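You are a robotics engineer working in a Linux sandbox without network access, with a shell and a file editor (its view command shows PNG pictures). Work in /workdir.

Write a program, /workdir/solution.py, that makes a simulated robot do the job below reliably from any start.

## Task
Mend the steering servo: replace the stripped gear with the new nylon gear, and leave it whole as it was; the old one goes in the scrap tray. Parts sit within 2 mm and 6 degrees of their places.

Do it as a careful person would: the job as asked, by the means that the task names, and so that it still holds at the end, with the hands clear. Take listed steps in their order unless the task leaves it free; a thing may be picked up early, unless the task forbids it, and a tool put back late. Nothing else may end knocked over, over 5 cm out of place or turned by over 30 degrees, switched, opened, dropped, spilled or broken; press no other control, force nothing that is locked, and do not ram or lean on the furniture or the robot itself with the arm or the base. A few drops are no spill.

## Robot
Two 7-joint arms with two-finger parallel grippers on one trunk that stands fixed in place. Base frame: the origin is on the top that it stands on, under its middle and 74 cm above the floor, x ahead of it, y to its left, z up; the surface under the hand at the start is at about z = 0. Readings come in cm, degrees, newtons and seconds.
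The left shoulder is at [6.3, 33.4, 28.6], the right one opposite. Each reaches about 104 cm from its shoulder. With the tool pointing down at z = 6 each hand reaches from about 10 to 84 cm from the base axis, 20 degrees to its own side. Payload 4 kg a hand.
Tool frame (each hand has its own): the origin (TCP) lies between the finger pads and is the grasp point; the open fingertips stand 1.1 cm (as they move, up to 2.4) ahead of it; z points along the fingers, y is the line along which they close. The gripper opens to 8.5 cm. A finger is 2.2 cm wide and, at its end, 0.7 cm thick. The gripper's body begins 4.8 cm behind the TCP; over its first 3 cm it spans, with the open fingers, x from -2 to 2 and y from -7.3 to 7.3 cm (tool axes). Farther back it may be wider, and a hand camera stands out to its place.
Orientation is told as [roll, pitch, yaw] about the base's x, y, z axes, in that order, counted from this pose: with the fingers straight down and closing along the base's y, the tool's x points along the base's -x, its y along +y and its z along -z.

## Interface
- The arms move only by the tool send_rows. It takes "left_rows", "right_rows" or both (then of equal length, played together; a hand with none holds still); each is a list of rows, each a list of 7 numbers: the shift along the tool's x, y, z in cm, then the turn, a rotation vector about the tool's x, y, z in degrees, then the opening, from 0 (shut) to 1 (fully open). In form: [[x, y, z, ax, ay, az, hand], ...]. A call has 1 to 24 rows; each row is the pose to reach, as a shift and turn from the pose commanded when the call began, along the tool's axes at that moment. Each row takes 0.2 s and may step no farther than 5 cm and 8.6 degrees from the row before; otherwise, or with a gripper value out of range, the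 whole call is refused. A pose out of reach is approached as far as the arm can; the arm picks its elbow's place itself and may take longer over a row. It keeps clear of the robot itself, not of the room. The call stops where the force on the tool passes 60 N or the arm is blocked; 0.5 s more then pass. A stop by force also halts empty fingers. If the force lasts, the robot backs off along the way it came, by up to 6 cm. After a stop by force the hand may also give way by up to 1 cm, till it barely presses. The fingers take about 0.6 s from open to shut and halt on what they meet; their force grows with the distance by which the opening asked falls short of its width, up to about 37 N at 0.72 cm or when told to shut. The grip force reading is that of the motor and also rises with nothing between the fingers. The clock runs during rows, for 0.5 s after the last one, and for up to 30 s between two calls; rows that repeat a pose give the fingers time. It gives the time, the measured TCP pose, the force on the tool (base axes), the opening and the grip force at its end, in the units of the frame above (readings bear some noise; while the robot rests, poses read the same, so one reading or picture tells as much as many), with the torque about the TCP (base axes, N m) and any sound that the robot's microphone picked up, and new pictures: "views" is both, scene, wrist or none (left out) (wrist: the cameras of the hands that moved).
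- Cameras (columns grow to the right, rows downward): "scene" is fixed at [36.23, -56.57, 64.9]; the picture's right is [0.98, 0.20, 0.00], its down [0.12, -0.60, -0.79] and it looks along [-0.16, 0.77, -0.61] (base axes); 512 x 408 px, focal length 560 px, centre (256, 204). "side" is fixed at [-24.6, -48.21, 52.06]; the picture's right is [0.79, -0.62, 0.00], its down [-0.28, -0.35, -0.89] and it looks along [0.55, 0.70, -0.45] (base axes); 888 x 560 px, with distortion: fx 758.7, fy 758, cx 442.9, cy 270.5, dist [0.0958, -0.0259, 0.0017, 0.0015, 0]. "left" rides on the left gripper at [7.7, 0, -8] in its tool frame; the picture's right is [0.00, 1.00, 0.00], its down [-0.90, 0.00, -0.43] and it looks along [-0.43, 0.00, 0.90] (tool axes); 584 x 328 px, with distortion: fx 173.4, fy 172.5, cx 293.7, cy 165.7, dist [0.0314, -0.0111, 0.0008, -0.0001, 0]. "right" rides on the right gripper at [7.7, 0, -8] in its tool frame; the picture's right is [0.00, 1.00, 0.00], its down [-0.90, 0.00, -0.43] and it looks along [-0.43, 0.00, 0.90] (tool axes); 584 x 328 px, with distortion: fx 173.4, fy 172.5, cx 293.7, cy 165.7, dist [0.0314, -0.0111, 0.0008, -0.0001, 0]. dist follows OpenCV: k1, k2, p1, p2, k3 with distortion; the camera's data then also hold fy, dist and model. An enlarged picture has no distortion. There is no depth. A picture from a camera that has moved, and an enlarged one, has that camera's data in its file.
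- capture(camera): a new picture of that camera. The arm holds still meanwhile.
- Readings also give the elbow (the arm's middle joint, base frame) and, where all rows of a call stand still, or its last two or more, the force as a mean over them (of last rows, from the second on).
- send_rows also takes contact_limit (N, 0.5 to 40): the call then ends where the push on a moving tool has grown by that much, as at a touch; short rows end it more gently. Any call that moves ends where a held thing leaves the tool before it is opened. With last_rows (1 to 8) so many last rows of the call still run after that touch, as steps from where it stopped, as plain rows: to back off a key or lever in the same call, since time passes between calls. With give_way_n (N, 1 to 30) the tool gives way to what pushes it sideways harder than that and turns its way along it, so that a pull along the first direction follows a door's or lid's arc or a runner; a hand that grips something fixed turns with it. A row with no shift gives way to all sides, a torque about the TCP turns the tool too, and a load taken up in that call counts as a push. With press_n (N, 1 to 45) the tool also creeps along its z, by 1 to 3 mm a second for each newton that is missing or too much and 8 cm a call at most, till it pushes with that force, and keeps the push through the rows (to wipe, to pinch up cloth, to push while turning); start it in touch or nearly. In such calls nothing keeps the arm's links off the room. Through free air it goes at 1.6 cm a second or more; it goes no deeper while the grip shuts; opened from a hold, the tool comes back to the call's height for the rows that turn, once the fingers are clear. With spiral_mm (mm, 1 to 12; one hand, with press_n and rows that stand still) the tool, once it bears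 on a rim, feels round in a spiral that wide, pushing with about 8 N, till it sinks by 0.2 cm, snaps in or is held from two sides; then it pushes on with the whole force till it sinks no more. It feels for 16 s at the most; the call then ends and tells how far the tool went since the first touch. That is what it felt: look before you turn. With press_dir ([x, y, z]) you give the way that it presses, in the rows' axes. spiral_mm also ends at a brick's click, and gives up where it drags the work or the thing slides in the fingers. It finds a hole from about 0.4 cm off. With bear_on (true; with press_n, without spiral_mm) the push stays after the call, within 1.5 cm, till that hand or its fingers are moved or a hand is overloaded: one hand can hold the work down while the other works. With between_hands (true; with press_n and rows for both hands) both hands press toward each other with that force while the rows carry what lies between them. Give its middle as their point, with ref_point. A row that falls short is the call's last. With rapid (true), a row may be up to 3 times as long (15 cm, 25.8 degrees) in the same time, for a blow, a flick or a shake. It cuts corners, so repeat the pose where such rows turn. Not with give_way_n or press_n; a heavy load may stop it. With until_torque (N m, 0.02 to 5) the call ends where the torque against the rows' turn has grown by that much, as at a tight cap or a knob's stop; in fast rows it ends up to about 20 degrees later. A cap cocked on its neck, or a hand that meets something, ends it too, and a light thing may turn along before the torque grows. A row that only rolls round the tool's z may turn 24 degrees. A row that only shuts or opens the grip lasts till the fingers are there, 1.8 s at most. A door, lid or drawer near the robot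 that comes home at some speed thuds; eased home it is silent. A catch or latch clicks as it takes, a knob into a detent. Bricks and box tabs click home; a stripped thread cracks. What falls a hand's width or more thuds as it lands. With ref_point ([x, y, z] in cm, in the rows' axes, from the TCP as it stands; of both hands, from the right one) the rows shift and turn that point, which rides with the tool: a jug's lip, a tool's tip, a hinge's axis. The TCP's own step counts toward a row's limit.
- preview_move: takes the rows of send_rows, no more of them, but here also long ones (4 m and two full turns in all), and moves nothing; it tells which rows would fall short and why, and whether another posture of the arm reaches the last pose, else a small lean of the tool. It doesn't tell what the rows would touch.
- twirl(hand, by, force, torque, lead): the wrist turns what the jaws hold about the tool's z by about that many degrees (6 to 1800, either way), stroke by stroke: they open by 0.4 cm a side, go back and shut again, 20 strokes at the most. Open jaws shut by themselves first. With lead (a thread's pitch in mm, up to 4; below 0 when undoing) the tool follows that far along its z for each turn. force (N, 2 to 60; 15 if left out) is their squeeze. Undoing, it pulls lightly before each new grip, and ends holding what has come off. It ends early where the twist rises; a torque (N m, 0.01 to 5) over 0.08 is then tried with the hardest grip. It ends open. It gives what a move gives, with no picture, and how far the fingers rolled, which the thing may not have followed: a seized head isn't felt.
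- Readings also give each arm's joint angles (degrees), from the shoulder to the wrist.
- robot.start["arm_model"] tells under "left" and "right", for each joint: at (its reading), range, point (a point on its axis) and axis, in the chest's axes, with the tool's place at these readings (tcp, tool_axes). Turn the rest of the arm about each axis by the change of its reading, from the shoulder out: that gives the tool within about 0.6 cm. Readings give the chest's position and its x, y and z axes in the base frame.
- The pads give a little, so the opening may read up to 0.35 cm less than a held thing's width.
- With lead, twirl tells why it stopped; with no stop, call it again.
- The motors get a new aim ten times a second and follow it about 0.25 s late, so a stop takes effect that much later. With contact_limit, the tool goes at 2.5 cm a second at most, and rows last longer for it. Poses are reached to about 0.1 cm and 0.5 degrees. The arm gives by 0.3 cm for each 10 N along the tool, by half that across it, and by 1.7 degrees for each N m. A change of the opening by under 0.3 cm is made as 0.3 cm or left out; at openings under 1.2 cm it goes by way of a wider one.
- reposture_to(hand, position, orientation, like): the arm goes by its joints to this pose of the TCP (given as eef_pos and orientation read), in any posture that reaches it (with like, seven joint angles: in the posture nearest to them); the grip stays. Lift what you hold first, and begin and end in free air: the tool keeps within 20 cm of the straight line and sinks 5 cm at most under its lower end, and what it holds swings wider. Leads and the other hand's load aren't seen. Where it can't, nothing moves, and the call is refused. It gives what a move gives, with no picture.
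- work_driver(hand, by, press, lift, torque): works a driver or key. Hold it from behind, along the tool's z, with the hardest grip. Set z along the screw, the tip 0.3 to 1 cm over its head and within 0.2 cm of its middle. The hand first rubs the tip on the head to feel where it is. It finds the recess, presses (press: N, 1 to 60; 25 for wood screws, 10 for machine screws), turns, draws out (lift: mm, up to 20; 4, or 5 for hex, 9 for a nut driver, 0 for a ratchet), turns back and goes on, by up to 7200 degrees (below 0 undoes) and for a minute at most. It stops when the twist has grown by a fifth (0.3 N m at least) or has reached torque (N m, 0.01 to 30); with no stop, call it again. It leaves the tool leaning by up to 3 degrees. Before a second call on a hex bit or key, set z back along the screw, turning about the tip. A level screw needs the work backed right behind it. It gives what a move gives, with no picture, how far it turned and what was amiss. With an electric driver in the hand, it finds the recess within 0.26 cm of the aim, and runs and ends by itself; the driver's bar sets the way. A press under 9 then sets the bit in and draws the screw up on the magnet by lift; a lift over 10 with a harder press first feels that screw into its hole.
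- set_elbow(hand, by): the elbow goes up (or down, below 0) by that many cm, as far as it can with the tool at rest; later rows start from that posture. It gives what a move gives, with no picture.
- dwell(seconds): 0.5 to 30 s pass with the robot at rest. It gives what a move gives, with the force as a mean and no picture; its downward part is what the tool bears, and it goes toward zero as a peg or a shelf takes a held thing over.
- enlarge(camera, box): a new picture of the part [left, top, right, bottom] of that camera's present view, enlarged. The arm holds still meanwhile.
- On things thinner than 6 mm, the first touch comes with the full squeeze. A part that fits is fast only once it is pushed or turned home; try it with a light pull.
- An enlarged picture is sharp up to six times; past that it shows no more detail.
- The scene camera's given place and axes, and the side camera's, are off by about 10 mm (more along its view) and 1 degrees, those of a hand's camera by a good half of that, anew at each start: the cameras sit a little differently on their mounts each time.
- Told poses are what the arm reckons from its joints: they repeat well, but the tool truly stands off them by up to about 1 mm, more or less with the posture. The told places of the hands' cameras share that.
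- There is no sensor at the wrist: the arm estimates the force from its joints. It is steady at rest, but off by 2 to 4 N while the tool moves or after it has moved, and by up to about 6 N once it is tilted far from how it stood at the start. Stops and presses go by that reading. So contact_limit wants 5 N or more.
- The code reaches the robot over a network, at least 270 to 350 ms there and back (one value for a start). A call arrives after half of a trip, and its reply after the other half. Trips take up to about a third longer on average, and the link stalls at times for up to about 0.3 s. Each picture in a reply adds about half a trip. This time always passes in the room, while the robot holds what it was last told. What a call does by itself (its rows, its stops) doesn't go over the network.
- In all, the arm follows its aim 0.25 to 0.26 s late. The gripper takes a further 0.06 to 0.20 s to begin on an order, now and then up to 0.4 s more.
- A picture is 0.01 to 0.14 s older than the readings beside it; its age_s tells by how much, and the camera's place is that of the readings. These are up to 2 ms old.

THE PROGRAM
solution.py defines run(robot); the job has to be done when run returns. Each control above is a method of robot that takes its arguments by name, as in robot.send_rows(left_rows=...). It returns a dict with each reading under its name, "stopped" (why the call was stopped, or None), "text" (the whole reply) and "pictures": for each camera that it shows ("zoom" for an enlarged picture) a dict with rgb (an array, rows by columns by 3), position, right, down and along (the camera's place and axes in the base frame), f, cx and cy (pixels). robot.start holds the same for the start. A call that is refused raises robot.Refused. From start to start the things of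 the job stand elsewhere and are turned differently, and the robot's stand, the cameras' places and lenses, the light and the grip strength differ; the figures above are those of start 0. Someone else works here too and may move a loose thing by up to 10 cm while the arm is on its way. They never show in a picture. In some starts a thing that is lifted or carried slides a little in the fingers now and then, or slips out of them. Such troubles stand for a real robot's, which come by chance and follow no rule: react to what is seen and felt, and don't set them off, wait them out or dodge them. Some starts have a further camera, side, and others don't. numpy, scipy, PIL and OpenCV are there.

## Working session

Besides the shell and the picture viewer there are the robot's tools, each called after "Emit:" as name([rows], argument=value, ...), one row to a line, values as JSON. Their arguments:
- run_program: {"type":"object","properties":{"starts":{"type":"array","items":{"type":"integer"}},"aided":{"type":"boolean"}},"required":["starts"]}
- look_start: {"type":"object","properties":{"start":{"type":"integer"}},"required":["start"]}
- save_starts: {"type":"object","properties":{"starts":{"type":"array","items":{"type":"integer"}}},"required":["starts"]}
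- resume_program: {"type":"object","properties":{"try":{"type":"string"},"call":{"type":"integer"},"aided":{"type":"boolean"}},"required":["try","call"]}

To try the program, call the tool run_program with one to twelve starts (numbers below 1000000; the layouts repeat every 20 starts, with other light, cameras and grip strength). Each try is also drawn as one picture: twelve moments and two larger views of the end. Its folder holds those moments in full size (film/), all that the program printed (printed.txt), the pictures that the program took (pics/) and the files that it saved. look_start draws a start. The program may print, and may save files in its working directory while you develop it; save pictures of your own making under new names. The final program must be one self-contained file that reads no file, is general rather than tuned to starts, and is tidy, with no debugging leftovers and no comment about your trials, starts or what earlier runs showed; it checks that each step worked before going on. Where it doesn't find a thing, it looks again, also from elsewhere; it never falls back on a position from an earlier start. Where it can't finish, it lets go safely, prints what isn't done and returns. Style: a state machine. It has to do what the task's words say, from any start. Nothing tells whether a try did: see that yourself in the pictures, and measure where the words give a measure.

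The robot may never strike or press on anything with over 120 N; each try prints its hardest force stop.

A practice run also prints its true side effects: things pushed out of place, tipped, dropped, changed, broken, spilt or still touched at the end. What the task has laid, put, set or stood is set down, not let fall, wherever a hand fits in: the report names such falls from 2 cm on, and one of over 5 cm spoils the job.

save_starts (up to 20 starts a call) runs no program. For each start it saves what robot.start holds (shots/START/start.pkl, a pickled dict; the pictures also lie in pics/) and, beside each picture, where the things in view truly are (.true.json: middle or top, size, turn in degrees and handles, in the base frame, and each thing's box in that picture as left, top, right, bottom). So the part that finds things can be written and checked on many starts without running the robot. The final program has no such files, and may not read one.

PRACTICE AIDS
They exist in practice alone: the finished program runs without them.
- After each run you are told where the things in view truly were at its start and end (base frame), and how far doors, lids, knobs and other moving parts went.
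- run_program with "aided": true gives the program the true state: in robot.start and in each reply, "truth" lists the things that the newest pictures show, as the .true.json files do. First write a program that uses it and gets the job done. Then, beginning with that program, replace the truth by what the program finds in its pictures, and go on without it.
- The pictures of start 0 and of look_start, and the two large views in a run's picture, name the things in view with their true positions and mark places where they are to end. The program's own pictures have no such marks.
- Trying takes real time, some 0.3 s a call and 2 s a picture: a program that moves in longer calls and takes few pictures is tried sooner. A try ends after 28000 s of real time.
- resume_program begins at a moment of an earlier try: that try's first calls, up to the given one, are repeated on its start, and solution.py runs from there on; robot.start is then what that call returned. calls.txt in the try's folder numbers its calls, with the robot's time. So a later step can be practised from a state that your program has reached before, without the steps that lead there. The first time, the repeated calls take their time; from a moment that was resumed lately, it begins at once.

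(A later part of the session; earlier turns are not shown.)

```bash
cd /workdir && cat src/25_models.py src/30_vision.py
```

```text
# ---------------------------------------------------------------------------
# The things of the job.  Each model has its origin at its foot, with z up.
# ---------------------------------------------------------------------------

BOARD_TOP = 1.1
BOARD_HALF = vec(22.0, 9.5)
BOARD_COLOUR = (99, 130, 158)
PIN_SPACING = 1.7
DECK = 4.4
BRASS_GEAR = vec(-PIN_SPACING, 0, DECK + 0.2)
PEG_SHOULDER = 0.5
PEG_ENTRY = 1.0
TRAY_FLOOR = 0.4
TRAY_RIM = vec(4.11, 3.36, 0)


@dataclass
class Model:
    plain: Shape        # the edges that look the same however a round thing is spun
    outline: Shape      # these and smooth stand-ins for the teeth, for the coarse search
    detail: Shape       # all edges
    colour: tuple
    period: float = 360.0       # the spin after which it looks the same
    tilts: tuple = (0,)         # the tilts at which it can be set down

    def __post_init__(self):
        self.blocks = self.plain.blocks
        self.corners = np.vstack([block.corners() for block in self.blocks])
        self.core = np.vstack([(3 * block.corners() + block.centre) / 4 for block in self.blocks])
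        self.hull = np.vstack([self.corners, self.detail.samples[:, :3]])
        self.radius = norm(self.corners[:, :2]).max()
        self.height = self.corners[:, 2].max()
        self.middle = self.height / 2 * UP
        self.round = self.period < 90

    def bottom(self, pose):
        return pose.out(self.hull)[:, 2].min()

    def lying(self, rot, place):
        """The pose in which the thing, so turned, lies with its middle over the place."""
        pose = Pose(place - rot @ self.middle, rot)
        return pose.shifted((place[2] - self.bottom(pose)) * UP)

    def footprint(self, pose):
        """An upright frame under the thing's middle, and how far it extends along its axes."""
        frame = Pose.of(at_height(pose.out(self.middle), self.bottom(pose)), bearing(pose.rot[:, 0]))
        return frame, np.abs(frame.into(pose.out(self.corners))[:, :2]).max(0)


@dataclass
class Grip:
    height: float       # the place on the thing's axis
    width: float
    depth: float        # how far the fingertips reach past that place
    spin: float = 0.0   # of the line along which the fingers close, from the thing's y
    floor: float = 0.2  # how far the fingertips stay above the thing's lowest point


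@dataclass
class Handling:
    seat: np.ndarray    # its foot's place in the servo
    entry: float        # how far above that it comes free
    grip: Grip
    spare: Grip = None  # for when it lies so that the usual grip is not to be had
    pitch: float = 360.0    # it fits its seat at spins this far apart
    alike: float = 360.0    # and is as it was at spins this far apart
    snaps: bool = False


def wheel(shape, low, high, centre=(0, 0), phase=0.0):
    for z, facing in ((high, 1), (low, -1)):
        shape.teeth(36, 1.15, 1.258, z, facing, (0.27, 0.18), phase, centre)
    return shape


def pinion(shape, z, centre=(0, 0), phase=0.0):
    return shape.teeth(12, 0.388, 0.494, z, 1, (0.28, 0.23), phase, centre)


def gear_model(colour):
    low, high, top = 0.467, 0.943, 1.6
    plain = Shape(Block(0.33, 0.02, low), Block(1.14, low, high), Block(0.4, high, top))
    plain.ridges(72, 1.25, low, high).ring(0.165, top, count=20)
    plain.ring(0.35, 0, facing=-1, count=20).ring(0.165, 0, facing=-1, count=20)
    outline = plain.plus().ring(1.2, high).ring(1.22, low, facing=-1).ring(0.44, top, count=20)
    detail = pinion(wheel(plain.plus(), low, high), top, phase=-2.5)
    return Model(plain, outline, detail, colour, 30.0, (0, 34, 66, 138, 180))


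def output_gear_model():
    low, high, collar, top = 1.03, 1.53, 2.32, 3.25
    plain = Shape(Block(0.33, 0.02, top - 0.02), Block(1.14, low, high), Block(0.45, high, collar))
    plain.ridges(72, 1.25, low, high).rod(0.35, 0.1, 0.9).rod(0.467, 1.65, 2.25).rod(0.379, 2.5, 3.1)
    plain.ring(0.35, 0, facing=-1, count=24).ring(0.17, 0, facing=-1, count=16)
    plain.ring(0.379, top - 0.097, count=24).ring(0.292, top, count=20)
    outline = plain.plus().ring(1.2, high).ring(1.22, low, facing=-1)
    detail = wheel(plain.plus(), low, high)
    return Model(plain, outline, detail, (170, 165, 160), 10.0, (0, 57, 115, 180))


def horn_model():
    low, top = 0.835, 1.25
    plain = Shape(Block(0.6, 0.02, low), Block(1.27, low, top))
    plain.ring(1.293, top).ring(1.293, low, facing=-1)
    plain.ring(0.64, 0, facing=-1, count=24).ring(0.39, 0, facing=-1, count=20)
    detail = plain.plus()
    for angle in range(0, 360, 45):
        detail.ring(0.115, top, 0.954 * heading(angle)[:2], count=8)
    return Model(plain, plain, detail, (48, 81, 148), 45.0, (0, 50, 78, 180))


def cover_model():
    top = 2.47
    shape = Shape(Block((3.92, 1.66), 0.02, top - 0.06))
    shape.box((4.01, 1.752), 0.07, top, 0.16).ring(0.52, top, (1.9, 0), count=24)
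    hollow = vec(3.72, 1.46, 0)
    for angle in range(0, 360, 90):
        out, along = heading(angle), heading(angle + 90.0)
        shape.line(hollow * (out - along), hollow * (out + along), -UP, -UP)
    return Model(shape, shape, shape, (168, 55, 52), 360.0, (0, 90, 180))


def servo_model():
    plate, clamp, brass = 1.0, 2.145, BRASS_GEAR[:2]
    plain = Shape(Block((5.7, 3.5), 0, plate - 0.05), Block((3.95, 1.7), 0, 4.1, (-0.2, 0)),
                  Block((3.7, 1.5), 0, DECK, (-0.2, 0)), Block(1.14, DECK, 4.72, brass),
                  Block(0.42, DECK, 5.3, brass), Block((3.15, 2.6), 0, clamp - 0.05))
    plain.box((5.8, 3.6), 0, plate, 0.15, foot=False)
    for side in (1, -1):
        plain.box((3.215, 0.43), plate, clamp, 0.05, (0, 2.215 * side), foot=False)
        plain.line((1.71 + 0.59 * side, -3.5, plate), (1.71, -2.7, plate), UP, UP, step=0.12)
        for end in (1, -1):
            plain.ring(0.31, 2.28, (2.4 * end, 2.2 * side), count=12)
    outline = plain.plus().ring(1.2, 4.736, brass)
    teeth = pinion(wheel(Shape(), DECK, 4.736, brass, 3.8), 5.325, brass, 11.4)
    teeth.teeth(9, 0.222, 0.32, 4.83, 1, (0.28, 0.23), 14.9, (-3.268, 0))
    teeth.samples = teeth.samples[::3]
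    return Model(plain, outline, plain.plus(teeth), (70, 70, 70))


def peg_model():
    shape = Shape(Block(0.98, 0, PEG_SHOULDER - 0.02), Block(0.13, 0, PEG_SHOULDER + PEG_ENTRY))
    shape.ring(1.02, PEG_SHOULDER).ring(1.05, 0, facing=-1).rod(0.145, 0.7, 1.3)
    return Model(shape, shape, shape, (202, 164, 116), 0.0)


def tray_model():
    top = 2.6
    shape = Shape(Block((3.7, 2.95), 0.1, TRAY_FLOOR - 0.05))
    for angle in range(0, 360, 90):
        out, along = heading(angle), heading(angle + 90.0)
        middle, reach = TRAY_RIM * out, (TRAY_RIM - 0.5) * along
        wall = np.abs(0.12 * out + (TRAY_RIM - 0.15) * along)
        shape.blocks.append(Block(wall[:2], 1.2, top - 0.1, middle[:2]))
        for inset, z, face, radius in ((0.0, top - 0.16, UP, 0.16), (0.19, 0.2, -UP, 0.2)):
            centre = middle - inset * out + z * UP
            shape.line(centre - reach, centre + reach, face, out, radius)
    return Model(shape, shape, shape, (236, 200, 53), 180.0)


class Thing:
    """Something on the bench, with what it sits on and where; without a place it is lost."""

    def __init__(self, name, model, handling=None):
        self.name, self.model, self.handling = name, model, handling
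        self.home = handling and Pose(handling.seat)
        self.host = self.place = self.last_seen = None

    @property
    def pose(self):
        if self.host is None or self.place is None:
            return self.place
        return self.host.pose and self.host.pose @ self.place

    @property
    def middle(self):
        return self.pose.out(self.model.middle)

    def clear_opening(self, width):
        """The opening at which the fingers are clear of the thing, if they grip it at that width."""
        return min(max(width, self.handling.grip.width) + JAW_PLAY, FULL_OPENING)

    def lose(self):
        self.last_seen = self.middle if self.pose else self.last_seen
        self.host = self.place = None

    def put(self, pose, host=None):
        self.host = host
        self.place = host.pose.inverse() @ pose if host else pose
# ---------------------------------------------------------------------------
# Vision
# ---------------------------------------------------------------------------

SURE_FIT = 0.42             # the share of a model's edges that must show in a picture
DOUBTFUL_FIT = 0.24         # and the share that is worth a closer look
FAINT_EDGE = 0.07
FLAT = (0.003, 0.03)        # the slack in height and lean of a thing that stands flat
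PROPPED = (0.1, 1.0)        # of one that rests on an edge
FREE = (0.4, 6.0)           # and of one that may lie anyhow
FINE_STAGES = (0.1, 0.03), (0.06, 0.02), (0.04, 0.015), (0.04, 0.015)


class View:
    """An undistorted picture with its camera's pose and what blocks its sight."""

    def __init__(self, picture, mount=Pose(), cover=()):
        u, _, vt = np.linalg.svd(np.stack([picture[k] for k in ("right", "down", "along")], 1))
        self.told = Pose(picture["position"], u @ vt)
        self.pose = self.told @ mount
        self.rgb = picture["rgb"]
        self.f = picture["f"]
        self.centre = vec(picture["cx"], picture["cy"]) - 0.5
        self.size = vec(*self.rgb.shape[1::-1])
        self.cover = cover
        self.gradient_cache = {}

    def project(self, points, pose=None):
        q = (pose or self.pose).into(points)
        return self.centre + self.f * q[..., :2] / np.maximum(q[..., 2:], 0.1)

    def contains(self, points):
        pixels = self.project(points)
        return ((pixels > 3) & (pixels < self.size - 4)).all(-1)

    def ray(self, pixels):
        q = (np.asarray(pixels, float) - self.centre) / self.f
        return np.concatenate([q, np.ones_like(q[..., :1])], -1) @ self.pose.rot.T

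    def ground(self, pixels, z):
        ray = self.ray(pixels)
        return self.pose.pos + ray * ((z - self.pose.pos[2]) / ray[..., 2:])

    def slid(self, pose, point, z):
        """The pose moved along the line of sight through the point, till its foot is at z."""
        return pose.shifted(self.ground(self.project(point), point[2] + z - pose.pos[2]) - point)

    def scale(self, point):
        """Pixels for each cm at the point."""
        return self.f / max(self.pose.into(point)[2], 1.0)

    def normals(self, points, directions):
        pixels = self.project(points)
        along = unit(self.project(points + 0.01 * directions) - pixels)
        return pixels, along[:, ::-1] * vec(1, -1)

    def gradients(self, blur):
        """Colour gradients along the columns and the rows, scaled to a step's height."""
        blur = round(max(blur, 0.9) * 4) / 4
        if blur not in self.gradient_cache:
            image = cv2.GaussianBlur(np.log(self.rgb.astype(np.float32) + 40), (0, 0), blur)
            self.gradient_cache[blur] = [
                cv2.Scharr(image, -1, dx, 1 - dx, scale=2.5 * (blur + 0.4) / 32) for dx in (1, 0)]
        return self.gradient_cache[blur]

    def edge_field(self, blur):
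        """Edge directions as doubled angles, of length near 1 on any clear edge."""
        gx, gy = self.gradients(blur)
        xx, yy, xy = (gx * gx).sum(2), (gy * gy).sum(2), (gx * gy).sum(2)
        energy = xx + yy
        level = energy + 0.5 * cv2.GaussianBlur(energy, (0, 0), 2.5 * blur) + FAINT_EDGE ** 2
        return np.dstack([(xx - yy) / level, 2 * xy / level])

    def clear(self, points, cover=()):
        """Which of the points lie in the picture with nothing before them."""
        clear = self.contains(points)
        for frame, blocks in (*cover, *self.cover):
            near, far = frame.into(points), frame.into(self.pose.pos)
            for block in blocks:
                clear &= ~block.hides(near, far)
        return clear

    def yellow_outline(self):
        """The view with nothing in it but the filled outline of its largest yellow patch."""
        tints = tint(cv2.GaussianBlur(self.rgb, (0, 0), 1.0))
        yellow = tints[..., 1] + 1.5 * np.maximum(tints[..., 0], 0) < -0.45
        patches, _ = cv2.findContours(np.uint8(yellow), cv2.RETR_EXTERNAL, cv2.CHAIN_APPROX_SIMPLE)
        view = copy(self)
        view.rgb, view.gradient_cache = np.full_like(self.rgb, 100), {}
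        for hull in sorted(map(cv2.convexHull, patches), key=cv2.contourArea)[-1:]:
            cv2.fillConvexPoly(view.rgb, hull, (200, 200, 200))
        return view

    def colours(self, points):
        """The tints at a grid of points."""
        pixels = self.project(points).astype(np.float32)
        return tint(cv2.remap(self.rgb, pixels, None, cv2.INTER_LINEAR))


def tint(rgb):
    """Redness, blueness and brightness; a change of the light only adds to these."""
    red, green, blue = np.moveaxis(np.log(np.asarray(rgb, float) + 10), -1, 0)
    return np.stack([red - green, blue - green, (red + green + blue) / 3], -1)


def likeness(tints, colour):
    wanted = tint(colour)
    spread = 0.12 + 0.25 * norm(wanted[:2])
    return np.exp(-0.5 * norm((tints - wanted) / vec(spread, spread, 0.5)) ** 2)


def bluish(tints):
    return (tints[..., 0] < -0.05) & (tints[..., 1] > 0.04) & (tints[..., 1] < 0.42)


def doubled(normals):
    return np.stack([normals[:, 0] ** 2 - normals[:, 1] ** 2, 2 * normals[:, 0] * normals[:, 1]], 1)


def scan(shape, view, guesses, radius, grain, cover=()):
    """Slides each guessed pose over the picture; gives (score, pose), best first."""
    scale = view.scale(guesses[0].pos)
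    stride = max(1, int(grain * scale))
    steps = int(radius * scale / stride) + 1
    field = view.edge_field(grain * scale)[::stride, ::stride]
    field = np.pad(field, ((steps, steps + 1), (steps, steps + 1), (0, 0)))
    windows = np.lib.stride_tricks.sliding_window_view(field, (2 * steps + 1,) * 2, (0, 1))
    results = []
    for guess in guesses:
        points, directions, _ = shape.seen(guess, view, cover)
        if len(points) < 12:
            continue
        pixels, normals = view.normals(guess.out(points), directions @ guess.rot.T)
        column, row = np.round(pixels / stride).astype(int).T
        scores = np.tensordot(doubled(normals).astype(np.float32), windows[row, column], 2)
        best = np.unravel_index(scores.argmax(), scores.shape)
        middle = guess.out(points.mean(0))
        moved = view.ground(view.project(middle) + stride * (vec(*best[::-1]) - steps), middle[2])
        results.append((scores[best] / (len(points) + 10), guess.shifted(moved - middle)))
    return sorted(results, key=lambda result: -result[0])


class Match:
    """For each visible sample of a shape, the edge found nearest to it in a view."""

    def __init__(self, shape, pose, view, reach, blur, cover=()):
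        self.view = view
        points, directions, index = shape.seen(pose, view, cover)
        self.visible = len(points)
        self.points, self.index = points, index
        self.normals = self.pixels = np.zeros((0, 2))
        if not len(points):
            return
        pixels, normals = view.normals(pose.out(points), directions @ pose.rot.T)
        scale = view.scale(pose.pos)
        reach = max(reach * scale, 1.5)
        offsets = np.linspace(-reach - 1, reach + 1, 2 * int(min(reach, 12)) + 7)
        probes = (pixels[:, None] + offsets[:, None] * normals[:, None]).astype(np.float32)
        gx, gy = (cv2.remap(g, probes, None, cv2.INTER_LINEAR) for g in view.gradients(blur * scale))
        nx, ny = normals[:, 0, None, None], normals[:, 1, None, None]
        across, along = norm(gx * nx + gy * ny), norm(gx * ny - gy * nx)
        before, peak, after = across[:, :-2], across[:, 1:-1], across[:, 2:]
        good = (peak > before) & (peak >= after) & (peak > FAINT_EDGE) & (along[:, 1:-1] < 0.6 * peak)
        merit = good * peak ** 0.5 * np.exp(-(offsets[1:-1] / reach) ** 2)
        rows = np.flatnonzero(good.any(1))
        best = merit.argmax(1)[rows]
        a, b, c = before[rows, best], peak[rows, best], after[rows, best]
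        shift = offsets[1 + best] + (offsets[1] - offsets[0]) * (a - c) / (2 * (a - 2 * b + c))
        self.points, self.index, self.normals = points[rows], index[rows], normals[rows]
        self.pixels = pixels[rows] + shift[:, None] * self.normals

    def errors(self, pose, camera=None):
        offsets = self.view.project(pose.out(self.points), camera) - self.pixels
        return (offsets * self.normals).sum(1)


@dataclass
class Fit:
    pose: Pose = None
    fitting: int = 0        # so many of the visible edge samples lie on an edge in the picture
    visible: int = 0

    @property
    def share(self):
        return self.fitting / (self.visible + 10)

    @property
    def merit(self):
        return self.fitting * self.share


def nudged(pose, change):
    return Pose(pose.pos + change[:3], turn(change[3:]) @ pose.rot)


def refine(shape, view, pose, slack, stages, cover=()):
    """Pulls the shape's edges onto those in the view.

    slack is how far the height (cm) and the lean (degrees) may stray from the guess;
    each stage is the reach of the edge search and the blur, both in cm.
    """
    weight = 1 / vec(5, 5, slack[0], slack[1], slack[1], 20)
    change = np.zeros(6)
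    for reach, blur in stages:
        match = Match(shape, nudged(pose, change), view, reach, blur, cover)
        spread = max(0.3 * reach * view.scale(pose.pos), 0.5)

        def errors(x):
            return match.errors(nudged(pose, x)) / spread

        for _ in range(4):
            error = errors(change)
            slope = np.stack([(errors(change + d) - error) / 1e-3 for d in 1e-3 * np.eye(6)], 1)
            trust = 0.15 / (1 + error ** 2) ** 2
            change -= np.linalg.solve(slope.T @ (trust[:, None] * slope) + np.diag(weight ** 2),
                                      slope.T @ (trust * error) + weight ** 2 * change)
    return Fit(nudged(pose, change), (np.abs(errors(change)) < 2).sum(), match.visible)


def locate(model, view, guesses, radius, slack, cover=()):
    """The best fit of the model near one of the guessed poses."""
    grain, fits = max(0.09, 0.04 * model.radius), [Fit()]
    stages = (4 * grain, grain), (2 * grain, grain), (0.15, 0.08)
    ranked = [pose for _, pose in scan(model.outline, view, guesses, radius, grain, cover)]
    found = ranked[:3] + [pose for pose in ranked[3:] if pose.tilt < 1][:1]
    for pose in ranked[3:]:
        if len(found) < 7 and all(pose.angle_to(other) > 15 for other in found):
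            found.append(pose)
    found = [refine(model.outline, view, pose, slack, stages, cover).pose for pose in found]
    spins = np.unique(np.linspace(-0.5, 0.5, 21) * model.period * model.round)
    for pose in found + guesses * (len(guesses) == 1):
        spun = [pose.spun(spin) for spin in spins]
        for _, start in scan(model.detail, view, spun, max(0.35, 3 * grain), 0.03, cover)[:1]:
            fits.append(refine(model.detail, view, start, slack, FINE_STAGES, cover))
    best = max(fits, key=lambda fit: fit.merit)
    for _ in range(2):
        if model.round and slack == FREE and DOUBTFUL_FIT < best.share < 0.55:
            middle = best.pose.out(model.middle)
            near = [best.pose.swung(best.pose.rot @ vec(x, y, spin), middle)
                    for x in range(-6, 7, 3) for y in range(-6, 7, 3) for spin in (-4, -2, 0, 2, 4)]
            fits += [refine(model.detail, view, start, slack, FINE_STAGES, cover)
                     for _, start in scan(model.detail, view, near, 0.3, 0.03, cover)[:6]]
            best = max(fits, key=lambda fit: fit.merit)
    if model.period == 360 and best.pose:
        reversed_fit = refine(model.detail, view, best.pose.spun(180), slack, FINE_STAGES, cover)
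        if reversed_fit.fitting > best.fitting + 8:
            return reversed_fit
    return best


def solve_mount(sightings):
    """From (match, pose) pairs of one upright thing: the camera's mount, the thing, the misfit."""
    first = sightings[0][1]

    def unpack(x):
        pose = Pose.of((first.pos[0] + x[6], first.pos[1] + x[7], BOARD_TOP), first.yaw + x[8])
        return nudged(Pose(), x[:6]), pose, x[9:].reshape(-1, 3)

    def errors(x):
        camera, pose, strays = unpack(x)
        misses = [match.errors(pose.shifted(stray), match.view.told @ camera) / 3
                  for (match, _), stray in zip(sightings, strays)]
        return np.concatenate([*misses, x[:6], strays.ravel() / 0.03])

    camera, pose, strays = unpack(least_squares(errors, np.zeros(9 + 3 * len(sightings))).x)
    return camera, pose, norm(strays).max()


def grid(xs, ys, z):
    x, y = np.meshgrid(xs, ys)
    return np.dstack([x, y, np.full(x.shape, z)])


def find_board(view):
    """The board's frame: on the table, x along the board and y away from the robot."""
    step = 0.4
    points = grid(np.arange(-10, 75, step), np.arange(-45, 55, step), BOARD_TOP)
    blue = bluish(view.colours(points)).astype(np.uint8)
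    count, labels = cv2.connectedComponents(cv2.morphologyEx(blue, cv2.MORPH_OPEN, np.ones((5, 5))))
    edges = Shape().box(BOARD_HALF, 0, BOARD_TOP, 0.0, step=1.0, foot=False)
    for label in range(1, count):
        region = points[labels == label][:, :2].astype(np.float32)
        centre, size, angle = cv2.minAreaRect(region)
        if size[0] < size[1]:
            size, angle = size[::-1], angle + 90
        filled = len(region) * step ** 2 > 0.5 * np.prod(2 * BOARD_HALF)
        if filled and np.abs(size - 2 * BOARD_HALF).max() < 3:
            stages = (1.5, 0.3), (0.8, 0.2), (0.5, 0.0)
            fit = refine(edges, view, Pose.of((*centre, 0), angle), (1.0, FLAT[1]), stages)
            if fit.share > 0.55:
                board = Pose.of(at_height(fit.pose.pos, 0), fit.pose.yaw)
                return board.spun(180 * (board.into(vec(0, 0, 0))[1] > 0))
    return None


def spots(view, board, model, height):
    """Places on and round the board that have the model's colour and size: (strength, point)."""
    step = 0.25
    points = board.out(grid(np.arange(-36, 36, step), np.arange(-28, 16, step), height))
    tints = view.colours(points)
    clear = view.clear(points.reshape(-1, 3)).reshape(points.shape[:2])
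    plain = clear & bluish(tints)
    if plain.sum() < 100:
        return []
    tints += tint(BOARD_COLOUR) - np.median(tints[plain], 0)
    like = likeness(tints, model.colour) * clear
    size = model.radius / step
    strength = cv2.GaussianBlur(like, (0, 0), 0.5 * size) - cv2.GaussianBlur(like, (0, 0), 1.3 * size)
    peaks = (strength > 0.03) & (strength == cv2.dilate(strength, np.ones((int(2 * size),) * 2)))
    return list(zip(strength[peaks], points[peaks]))
```

```bash
cd /workdir && cat src/40_hand.py src/50_bench.py
```

```text
# ---------------------------------------------------------------------------
# The hands.  A hand's frame is that of its tool, turned so that z points up.
# ---------------------------------------------------------------------------

FULL_OPENING = 8.5
JAW_PLAY = 1.1      # the fingers go round a part so much wider than it
SQUEEZE = 1.0       # and are told to close so much narrower
WRIST_HEIGHT = 31.0
TOUCH = 6.0


class Setback(Exception):
    """A step did not work as meant; the job goes on from what is known now."""


class Shortfall(Setback):
    """A hand did not get where it was sent."""


def fingertip(opening):
    """How far the fingertips stand ahead of the TCP."""
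    return np.sqrt(32.7 - (opening / 2 - 0.6) ** 2) - 3.3


def finger_blocks(opening):
    tip, half = -fingertip(opening), opening / 2
    blocks = [Block((2.2, 7.0), 4.8, 9.0)]
    for side in (1, -1):
        blocks += [Block((1.1, 0.37), tip, tip + 3.8, (0, side * (half + 0.35))),
                   Block((0.8, 0.45), tip + 0.8, tip + 3.8, (0, side * (half + 1.15))),
                   Block((1.5, 1.8), tip + 3.8, 4.8, (0, side * (half + 1.9)))]
    return blocks


def hand_points(*openings):
    """Points on the fingers at these openings, on the camera and on the wrist."""
    blocks = [Block((2.2, 2.5), 6.5, 11.0, (-7.7, 0)), Block(5.0, 9.0, WRIST_HEIGHT)]
    for opening in openings:
        blocks += finger_blocks(opening)
    return np.vstack([block.corners() for block in blocks])


class Hand:
    def __init__(self, robot, side):
        self.robot, self.side = robot, side
        self.reading = robot.start
        self.shoulder = vec(*robot.start["chest position"]) + robot.start["arm_model"][side]["point"][1]
        self.lens = View(robot.start["pictures"][side])
        self.camera = self.pose.inverse() @ self.lens.told
        self.mount = Pose()
        self.calibrated = False
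        self.aim = self.pose
        self.asked = FULL_OPENING
        self.barred = []        # poses that the hand could not get to
        self.sounds = ""

    def read(self, name):
        return np.array(self.reading[f"{self.side}_{name}"], float)

    @property
    def pose(self):
        rotation = Rotation.from_euler("xyz", self.read("orientation"), degrees=True)
        return Pose(self.read("eef_pos"), rotation.as_matrix())

    @property
    def opening(self):
        return float(self.read("grip_width"))

    @property
    def load(self):
        return -self.read("contact_force")[2]

    def twist(self, pose):
        """How far the wrist is rolled from the middle of its range."""
        return wrap(pose.yaw - bearing(pose.pos - self.shoulder) + 180)

    def strain(self, pose):
        """A cost that grows toward the ends of the arm's reach."""
        span = norm(pose.out(WRIST_HEIGHT * UP) - self.shoulder)
        return (0.7 * max(29 - span, 0, span - 70) + max(abs(self.twist(pose)) - 125, 0) / 8
                + pose.tilt / 10 + (max(pose.tilt - 20, 0) / 15) ** 2)

    def route(self, start, goal, step, turn_step=8.0):
        """Poses from start to goal that swing round the shoulder and keep the wrist in range."""
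        twists = [self.twist(start), self.twist(goal)]
        if start is self.aim:
            roll = self.read("joint angles")[6] * (1 if self.side == "right" else -1)
            twists[0] = roll + wrap(twists[0] - roll)
        if abs(twists[1] - twists[0]) > 345:
            twists[1] = twists[0] + wrap(twists[1] - twists[0])
        ends = [vec(norm((pose.pos - self.shoulder)[:2]), bearing(pose.pos - self.shoulder),
                    pose.pos[2], twist, *pose.lean) for pose, twist in zip((start, goal), twists)]
        change = ends[1] - ends[0]
        length = norm(vec(change[0], np.radians(change[1]) * max(ends[0][0], ends[1][0]), change[2]))
        turning = abs(change[1] + change[3]) + norm(change[4:])
        count = int(max(length / step, turning / turn_step)) + 1
        return [Pose.of(at_height(self.shoulder + radius * heading(azimuth), z),
                        azimuth + twist - 180, lean)
                for radius, azimuth, z, twist, *lean in np.linspace(*ends, count + 1)[1:]]

    def rows(self, poses):
        steps = [self.aim.inverse() @ pose for pose in poses]
        rows = [[*POINTING_DOWN @ step.pos, *POINTING_DOWN @ turn_vector(step.rot),
                 self.asked / FULL_OPENING] for step in steps]
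        return {f"{self.side}_rows": np.array(rows).tolist()}

    def reaches(self, goal, height):
        """Whether the arm can get to the goal by way of that height."""
        if any(norm(goal.pos - pose.pos) < 1.5 and goal.angle_to(pose) < 12 for pose in self.barred):
            return False
        above = Pose(at_height(goal.pos, max(goal.pos[2], height)), goal.rot)
        rows = self.rows([*self.route(self.aim, above, 12.0, 40.0), goal])
        if "every row is in reach" in self.robot.preview_move(**rows)["text"]:
            return True
        self.barred.append(goal)
        return False

    def send(self, poses, **options):
        """Plays the poses; says whether the call ran to its end."""
        for first in range(0, len(poses), 20):
            chunk = poses[first:first + 20]
            self.reading = self.robot.send_rows(**self.rows(chunk), **options)
            self.sounds += "".join(line for line in self.reading["text"].splitlines() if "heard" in line)
            self.aim = chunk[-1]
            if self.reading["stopped"] or norm(self.pose.pos - self.aim.pos) > 1.5:
                self.aim = self.pose
                if "left the tool" in (self.reading["stopped"] or ""):
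                    raise Setback(f"something slipped out of the {self.side} hand")
                return False
        return True

    def move(self, goal, step=3.0):
        """Goes through free air to the goal."""
        for _ in range(2):
            if not self.send([*self.route(self.aim, goal, step), goal]):
                break
            miss = np.r_[self.pose.pos - goal.pos, turn_vector(self.pose.rot @ goal.rot.T)]
            if norm(miss[:3]) < 0.3 and norm(miss[3:]) < 1.5:
                self.aim = nudged(goal, 0.3 * miss)
                return
            self.aim = self.pose
        self.barred.append(goal)
        raise Shortfall(f"the {self.side} hand did not get where it was sent")

    def rise(self, height, step=3.0):
        if self.aim.pos[2] < height - 0.3:
            self.move(Pose(at_height(self.aim.pos, height), self.aim.rot), step)

    def travel(self, goal, height):
        """Goes to the goal, crossing the bench no lower than that height."""
        self.rise(height)
        if goal.pos[2] < height:
            self.move(Pose(at_height(goal.pos, height), goal.rot))
        self.move(goal)

    def sink(self, depth, step, limit=TOUCH):
        """Goes straight down by that much, or till it touches; says whether it touched."""
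        start, count = self.aim, int(depth / step) + 1
        poses = [start.shifted(-drop * UP) for drop in np.linspace(0, depth, count + 1)[1:]]
        if self.send(poses, contact_limit=limit):
            return False
        self.aim = Pose(at_height(start.pos, self.pose.pos[2]), start.rot)
        return True

    def press(self, force, slide=(0, 0, 0), **options):
        """Pushes down with that force, and may slide sideways; the push stays till it eases off."""
        shares = np.minimum(np.arange(1, 9) / 5, 1)
        self.send([self.aim.shifted(share * vec(*slide)) for share in shares], press_n=force,
                  press_dir=(POINTING_DOWN @ -self.aim.rot[2]).tolist(), **options)

    def ease_off(self):
        self.press(2)
        self.aim = Pose(self.pose.pos, self.aim.rot)

    def jaws(self, opening):
        opening = float(np.clip(opening, 0, FULL_OPENING))
        if abs(opening - self.asked) > 0.05:
            self.asked = opening
            self.send([self.aim])

    def look(self, point=None, radius=None):
        """An enlarged picture of what lies within the radius of the point, or the whole view."""
        middle, half = self.lens.size / 2, self.lens.size / 2
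        if point is not None:
            camera = self.pose @ self.camera @ self.mount
            distance = norm(point - camera.pos)
            depth = max(camera.into(point)[2], 1.0)
            half = half * np.clip(self.lens.f * radius * distance / depth ** 2 / half[1], 1 / 6, 1)
            middle = np.clip(self.lens.project(point, camera), half, self.lens.size - half)
        box = np.round([*middle - half, *middle + half]).astype(int).tolist()
        picture = self.robot.enlarge(camera=self.side, box=box)["pictures"]["zoom"]
        return View(picture, self.mount, [(self.pose, finger_blocks(self.opening))])


# ---------------------------------------------------------------------------
# What is known of the bench, and the choice of grasps and places
# ---------------------------------------------------------------------------

TRAVEL_HEIGHT = 14.0
LEAFLET_FOOT = 12.0         # the leaflet and the wall, from the board's middle line
LEAFLET_SLOPE = 0.6
WALL = 31.0
TRUNK = 9.0                 # the radius of the robot's foot
TIPPED = 8.0                # a part that leans more than this is not upright
PIN_LEAN = 26.0             # how far the hand may lean when it sets a part on a pin
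MOST_LEAN = 63              # and how far at all
HOPELESS = 100.0
TRAY_CREEP = (24.0, 48.0)   # a tray that has crept round by this much is turned back
TRAY_TURN = 20.0


@dataclass
class Plan:
    grasp: Pose     # the hand, in the frame of the part
    width: float    # the part's, between the fingers
    berth: Pose     # where the part is to end, in the upright frame of its host or of the base
    lift: float     # how far short of that the hand has to stop, for the fingers' sake


class Bench:
    def __init__(self):
        self.board = None
        self.servo = Thing("servo", servo_model())
        self.tray = Thing("scrap tray", tray_model(), Handling(0 * UP, 0.5, Grip(2.1, 0.32, 0.6)))
        self.peg = Thing("peg", peg_model())
        gear = Handling(DECK * UP, 1.7, Grip(0.7, 2.3, 0.48), pitch=10.0, alike=30.0)
        self.nylon = Thing("nylon gear", gear_model((245, 243, 231)), gear)
        self.stripped = Thing("stripped gear", gear_model((114, 86, 56)), gear)
        self.output = Thing("output gear", output_gear_model(), Handling(
            vec(PIN_SPACING, 0, DECK), 1.35, Grip(1.28, 2.3, 0.6), pitch=10.0))
        self.cover = Thing("gear cover", cover_model(), Handling(
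            vec(-0.2, 0, 4.08), 3.6, Grip(1.5, 3.5, 1.0), Grip(1.3, 8.02, 1.0, 90.0), snaps=True))
        self.horn = Thing("servo horn", horn_model(), Handling(
            vec(PIN_SPACING, 0, 6.79), 0.9, Grip(1.04, 2.58, 0.72), Grip(0.25, 1.28, 0.45, floor=0.58),
            pitch=45.0))
        self.parts = [self.horn, self.cover, self.output, self.stripped, self.nylon]
        self.things = [self.servo, self.tray, self.peg, *self.parts]
        for part in self.parts[:-1]:
            part.host, part.place = self.servo, part.home
        self.spoilt_spots = []
        self.tray_at_first = None

    def ends(self):
        """Each part with the place where it is to end, in the order of the work."""
        return [(self.stripped, self.tray),
                *((part, self.servo) for part in (self.nylon, self.output, self.cover, self.horn))]

    def next_step(self):
        """The part that is to move next, and its new host; with no host it goes on the board."""
        steps = [(part, host) for part, host in self.ends() if part.host is not host]
        if self.nylon.host is not self.servo:
            aside = {self.output: self.peg, self.stripped: self.tray}
            steps = [(part, aside.get(part)) for part in self.seated()] + steps
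        if not steps:
            return self.tray if self.tray_turn() else None, None
        strays = [(part, None) for part in self.parts if part is not steps[0][0] and self.in_the_way(part)]
        return (strays + steps)[0]

    def tray_turn(self):
        """How far to turn the tray back: tipped over the board's edge, it creeps during the work."""
        first, now = self.tray_at_first, self.tray.pose
        angle = wrap(first.yaw - now.yaw, 180)
        crept = norm(first.pos - now.pos) < 4.5 and TRAY_CREEP[0] < abs(angle) < TRAY_CREEP[1]
        return np.copysign(TRAY_TURN, angle) if crept else 0.0

    def lost(self):
        return [thing for thing in self.things if not thing.place]

    def seated(self):
        return [part for part in self.parts if part.host is self.servo]

    def appearance(self, thing):
        """The thing's model; that of the servo takes in the parts that sit in it."""
        model = thing.model
        for part in self.seated() if thing is self.servo else ():
            shapes = (shape.plus(part.model.plain, part.home.pos)
                      for shape in (model.plain, model.outline, model.detail))
            model = Model(*shapes, part.model.colour if part is self.cover else model.colour)
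        return model

    def solids(self, near, without=()):
        return [(thing.pose, thing.model.blocks) for thing in self.things
                if thing.pose and thing not in without and norm(thing.pose.pos - near) < 22]

    def ground(self, points):
        inside = (np.abs(self.board.into(points)[..., :2]) < BOARD_HALF).all(-1)
        return BOARD_TOP * inside

    def supports(self, point):
        """The heights of the surfaces on which a part near the point may lie."""
        around = at_height(point, 0) + 1.5 * heading(np.arange(0, 360, 90))
        heights = set(self.ground(around))
        for thing in (self.servo, self.tray, self.cover):
            for block in thing.model.blocks[:3] if thing.pose else ():
                top = thing.pose.out(block.centre + block.half * UP)[2]
                if block.distance(thing.pose.into(at_height(point, top))) < 1.0:
                    heights.add(round(top, 1))
        return sorted(heights)

    def propped(self, view, rim, yaw):
        """The tray, flat or tipped over the board's edge, where the view shows its rim's middle."""
        pixel, top = view.project(rim), self.tray.model.height * UP
        base = grid(*(np.linspace(-half, half, 17) for half in TRAY_RIM[:2]), 0.0).reshape(-1, 3)
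        base = base @ turn(yaw * UP).T
        pose = Pose.of(at_height(rim, BOARD_TOP / 2), yaw)
        for _ in range(2):
            place = view.ground(pixel, pose.out(top)[2]) - pose.rot @ top
            x, y, z = linprog(UP, -base - UP, -self.ground(place + base), bounds=(None, None)).x
            pose = Pose.of(at_height(place, z), yaw, np.degrees(vec(y, -x, 0)))
        return view.slid(pose.shifted(rim - pose.out(top)), rim, z)

    def promise(self, thing, view, point):
        """How likely the thing is to be at a spot of its colour."""
        foot = view.ground(view.project(point), BOARD_TOP)
        taken = not view.clear(foot[None], self.solids(foot, [thing]))[0]
        off_limits = self.board.into(point)[1] > LEAFLET_FOOT or norm(foot[:2]) < TRUNK
        far = 0.0 if thing.last_seen is None else norm((point - thing.last_seen)[:2])
        return np.exp(-far / 20) * (0.25 if taken else 1.0) * (0.15 if off_limits else 1.0)

    def mistaken(self, part, view, pose, cover):
        """Whether what fits as the part is something else, going by its place and its colour."""
        wheels = [other.pose.out(other.handling.grip.height * UP) for other in self.parts
                  if other.pose and other.model.round and other is not part]
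        wheels += [self.servo.pose.out(BRASS_GEAR)] if self.servo.pose else []
        if part.model.round and any(norm(pose.out(part.handling.grip.height * UP) - wheel) < 1.0
                                    for wheel in wheels):
            return True
        if part.pose:
            return False
        body = pose.out(part.model.core)
        shown = view.clear(body, cover)
        buried = part.model.round and any(
            block.distance(frame.into(body)).min() < -0.3 for frame, blocks in cover for block in blocks)
        if shown.mean() < 0.4 or buried:
            return True
        warmth = vec(1, -1, 0)
        seen = np.median(view.colours(body[None, shown])[0] @ warmth)
        wanted = tint(part.model.colour) @ warmth
        return abs(seen - wanted) > 0.3 + 0.5 * abs(wanted)

    def lying(self, thing, view, point):
        """Every way in which the thing may lie where the view shows the point."""
        if thing is self.tray:
            outward = self.board.rot @ (np.sign(self.board.into(point)) * vec(1, 1, 0))
            return [self.propped(view, point + shift * outward, yaw)
                    for shift in (-1.0, 1.0) for yaw in range(0, 180, 6)]
        model, turns = thing.model, []
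        for tilt in {*model.tilts, *[90] * (thing in self.parts)}:
            flat = tilt in (0, 180)
            step = 6 if not model.round else 360 if flat else 24
            hinges = (0,) if flat or model.round else (0, 90, 180, 270)
            turns += [turn(yaw * UP) @ turn(tilt * heading(hinge))
                      for yaw in range(0, 360, step) for hinge in hinges]
        heights = self.supports(point) if thing in self.parts else [BOARD_TOP]
        guesses = []
        for pose in (model.lying(rot, height * UP) for rot in turns for height in heights):
            middle = pose.out(model.middle)
            guesses.append(pose.shifted(view.ground(view.project(point), middle[2]) - middle))
        return guesses

    def level(self, part, pose):
        """The height of the seat or the surface on which the part stands upright, if it does."""
        seats = (self.servo, part.home.pos), (self.peg, PEG_SHOULDER * UP)
        places = [host.pose.out(seat) for host, seat in seats if host.pose]
        places.append(at_height(pose.pos, self.ground(pose.pos)))
        heights = [place[2] for place in places if norm(place - pose.pos) < 0.35]
        return heights[0] if heights and pose.tilt < 5 else None

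    def settle(self, thing, pose):
        """Notes the thing's pose, and what it sits in or on."""
        thing.put(Pose(pose.pos) if thing is self.peg else pose)
        if thing is self.tray:
            self.tray_at_first = self.tray_at_first or pose
        if thing not in self.parts:
            return
        if self.servo.pose:
            off = (self.servo.pose @ thing.home).inverse() @ pose
            spin = 0.0 if thing.model.round else off.yaw
            if norm(off.pos) < 0.18 and off.tilt < 4 and abs(spin) < 4:
                thing.put(pose, self.servo)
        if self.peg.pose and norm(self.peg.pose.into(pose.pos) - PEG_SHOULDER * UP) < 0.4:
            thing.put(pose, self.peg)
        if self.tray.pose:
            inside = self.tray.pose.into(thing.middle)
            if (np.abs(inside[:2]) < TRAY_RIM[:2]).all() and inside[2] < 2.0:
                thing.put(pose, self.tray)

    def in_the_way(self, part):
        """Whether a loose part lies on the servo or close beside it, or a good one in the tray."""
        if part.host or not part.pose:
            return part.host is self.tray and part is not self.stripped
        corners = self.servo.pose.into(part.pose.out(part.model.corners))
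        return Block((5.0, 3.6), 0, 12).distance(corners).min() < 0

    def room(self, points):
        """How far the points stay from the leaflet and the wall behind it."""
        _, y, z = self.board.into(points).T
        return (np.minimum(LEAFLET_FOOT + LEAFLET_SLOPE * z, WALL) - y).min()

    def crowding(self, points, without=()):
        """A cost that grows as the points come near anything, or stray low over unknown ground."""
        solids = self.solids(at_height(points[points[:, 2].argmin()], 0), without)
        solids.append((self.board, [Block(BOARD_HALF, 0, BOARD_TOP)]))
        low = points[points[:, 2] < TRAVEL_HEIGHT - 2]
        gaps = [self.room(points) / 3, points[:, 2].min()]
        for frame, blocks in solids if len(low) else ():
            local = frame.into(low)
            gaps += [block.distance(local).min() for block in blocks]
        gaps = np.array(gaps)
        astray = (np.abs(self.board.into(low[low[:, 2] < 9])[:, :2]) - BOARD_HALF - 6).max(initial=0)
        return 1.5 * (np.maximum(1.4 - gaps, 0) ** 2).sum() + astray / 2 + HOPELESS * (gaps.min() < 0.02)

    def free_spots(self, part, hands):
        """The roomiest places on the board, handy to the servo, that the hands can reach."""
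        reach = BOARD_HALF - part.model.radius - 1.5
        points = self.board.out(grid(*(np.arange(-r, r, 0.5) for r in reach), BOARD_TOP)).reshape(-1, 3)
        gap = np.full(len(points), 5.0 + part.model.radius)
        for thing in self.things:
            if thing.pose and thing is not part and not isinstance(thing.host, Hand):
                frame, half = thing.model.footprint(thing.pose)
                gap = np.minimum(gap, Block(half, -20, 20).distance(frame.into(points)))
        if part is self.horn and self.cover.host is self.servo:
            reserved = self.free_spots(self.cover, hands)[0]
            gap = np.minimum(gap, norm(points - reserved) - self.cover.model.radius)
        cost = 0.08 * norm(points - self.servo.pose.pos) - gap + HOPELESS * (gap < part.model.radius)
        for hand in hands:
            cost += 0.5 * np.maximum(30 - norm((points - hand.shoulder)[:, :2]), 0)
        for spot in self.spoilt_spots:
            cost += HOPELESS * (norm(points - spot) < 3)
        first = points[cost.argmin()]
        return [first, points[(cost + HOPELESS * (norm(points - first) < 5)).argmin()]]

    def berths(self, part, host, places, hold):
        """The poses in which the part, so held, may be left on that host, each with a cost."""
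        if part is self.tray:
            return [(0.0, part.pose.spun(self.tray_turn()))]
        if host is self.servo:
            home = self.servo.pose @ part.home
            return [(2.0 * bool(spin % part.handling.alike), home.spun(spin))
                    for spin in np.arange(0, 360, part.handling.pitch)]
        berths = []
        for tilt in (0,) if host is self.peg else part.model.tilts:
            no_gain = tilt > max(part.pose.tilt - 20, 0) and not isinstance(part.host, Hand)
            cost = 0.0 if host else tilt / 15 + 40 * no_gain
            for pitch in {tilt, -tilt % 360}:
                lean = least_turn(hold.rot[2], turn((0, pitch, 0)) @ UP)
                if norm(lean) <= MOST_LEAN:
                    pose = part.model.lying(turn(lean) @ hold.rot.T, 0 * UP)
                    berths += [(cost + rank, place @ pose) for rank, place in places]
        return berths

    def stances(self, part, grip):
        """Frames at the grip, as upright as may be, along whose y the fingers can close."""
        pose = part.pose
        if part is self.tray:
            return [pose @ Pose.of(at_height(TRAY_RIM * heading(wall), grip.height), wall + spin)
                    for wall in range(0, 360, 90) for spin in (90, -90)]
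        if not part.model.round:
            spins = grip.spin + vec(0, 180)
        elif pose.tilt < TIPPED:
            spins = np.arange(0, 360, 10) - part.home.yaw
        elif pose.tilt < 180 - TIPPED:
            spins = bearing(pose.rot[2]) + vec(0, 180)
        else:
            spins = np.arange(0, 360, 30)
        lines = [line for line in heading(spins + 90) @ pose.rot.T if abs(line[2]) < 0.5]
        return [Pose(pose.out(grip.height * UP), np.stack([x, y, np.cross(x, y)], 1))
                for y in lines for x in [unit(np.cross(y, UP))]]

    def grasps(self, part, grip):
        """The poses in which a hand may take the part by that grip, each with a cost."""
        pose, fingers = part.pose, finger_blocks(grip.width)
        tips = np.vstack([fingers[1].corners(), fingers[4].corners()])
        floors = (UP, part.model.bottom(pose) + grip.floor), (pose.axis, pose.pos @ pose.axis + 0.2)
        leans = range(-MOST_LEAN, MOST_LEAN + 1, 7) if self.tipped(part) else (0, 12, -12, 22, -22)
        grasps = []
        for frame, lean in product(self.stances(part, grip), leans):
            frame, options = frame @ Pose(rot=turn((0, lean, 0))), []
            for shift in (0, 0.4, -0.4, 0.75, -0.75):
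                grasp = frame @ Pose((shift, 0, fingertip(grip.width) - grip.depth))
                lift = max([0.0] + [(level - (grasp.out(tips) @ up).min()) / (grasp.axis @ up)
                                    for up, level in floors if grasp.axis @ up > 0.4])
                if lift < grip.depth - 0.1:
                    options.append((1.2 * abs(shift) + 4 * lift, grasp.shifted(lift * grasp.axis)))
            grasps += cheapest(options)[:1 if self.tipped(part) else 3]
        return grasps

    def tipped(self, part):
        return part is not self.tray and part.pose.tilt > TIPPED

    def plan(self, hand, part, host, hands):
        """The best way for the hand to take the part to the host, or None if there is none."""
        held, on_pin = part.host is hand, host in (self.servo, self.peg)
        if held:
            width, grasps = hand.asked + SQUEEZE, [(0.0, hand.pose)]
        else:
            for grip in filter(None, (part.handling.grip, part.handling.spare)):
                width, grasps = grip.width, self.grasps(part, grip)
                if grasps:
                    break
        points, known = hand_points(width, part.clear_opening(width)), {}

        def judge(pose):
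            """The cost of having the hand there, and its twist."""
            key = (*np.round(pose.pos, 1), *np.round(pose.rot[:2].ravel() * 30))
            if key not in known:
                crowding = self.crowding(pose.out(points), [part])
                known[key] = hand.strain(pose) + crowding, hand.twist(pose)
            return known[key]

        def next_cost(berth):
            """What it will cost to take up again a part that is left tipped."""
            place, lean = berth.out(part.model.middle) + 2 * UP, 35 * unit(berth.lean)
            return min(judge(Pose.of(place, bearing(berth.axis) + spin, lean))[0] for spin in (0, 180))

        if host:
            spots = [host.pose.out((PEG_SHOULDER if host is self.peg else TRAY_FLOOR + 0.4) * UP)]
        else:
            spots = self.free_spots(part, hands)
        places = [(rank, Pose.of(spot, yaw)) for rank, spot in enumerate(spots) for yaw in range(0, 360, 20)]
        may_drop = not (part.handling.snaps and on_pin) if held else self.tipped(part) and not on_pin
        twist, options = hand.twist(hand.aim), []
        if not held:
            grasps = [(extra + judge(grasp)[0] + abs(judge(grasp)[1] - twist) / 150, grasp)
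                      for extra, grasp in grasps]
        for grasp_cost, grasp in cheapest(grasps)[:160]:
            hold, twist = part.pose.inverse() @ grasp, hand.twist(grasp)
            for extra, berth in self.berths(part, host, places, hold):
                if not host and part is not self.tray and berth.tilt > TIPPED:
                    extra += next_cost(berth) / 2
                for lift in (0.0, 0.3, 0.6, 0.9) if may_drop else (0.0,):
                    goal = berth.shifted(lift * UP) @ hold
                    if not on_pin or goal.tilt < PIN_LEAN:
                        cost, goal_twist = judge(goal)
                        total = grasp_cost + extra + 4 * lift + cost + abs(goal_twist - twist) / 150
                        options.append((total, grasp, goal, Plan(hold, width, berth, lift)))
        for _, grasp, goal, way in cheapest(options):
            if (held or hand.reaches(grasp, TRAVEL_HEIGHT)) and hand.reaches(goal, TRAVEL_HEIGHT):
                way.berth = host.pose.upright.inverse() @ way.berth if host else way.berth
                return way
        return None


def cheapest(options):
    """The options that are not hopeless, by their cost, which is their first item."""
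    return sorted((option for option in options if option[0] < HOPELESS), key=lambda option: option[0])
```

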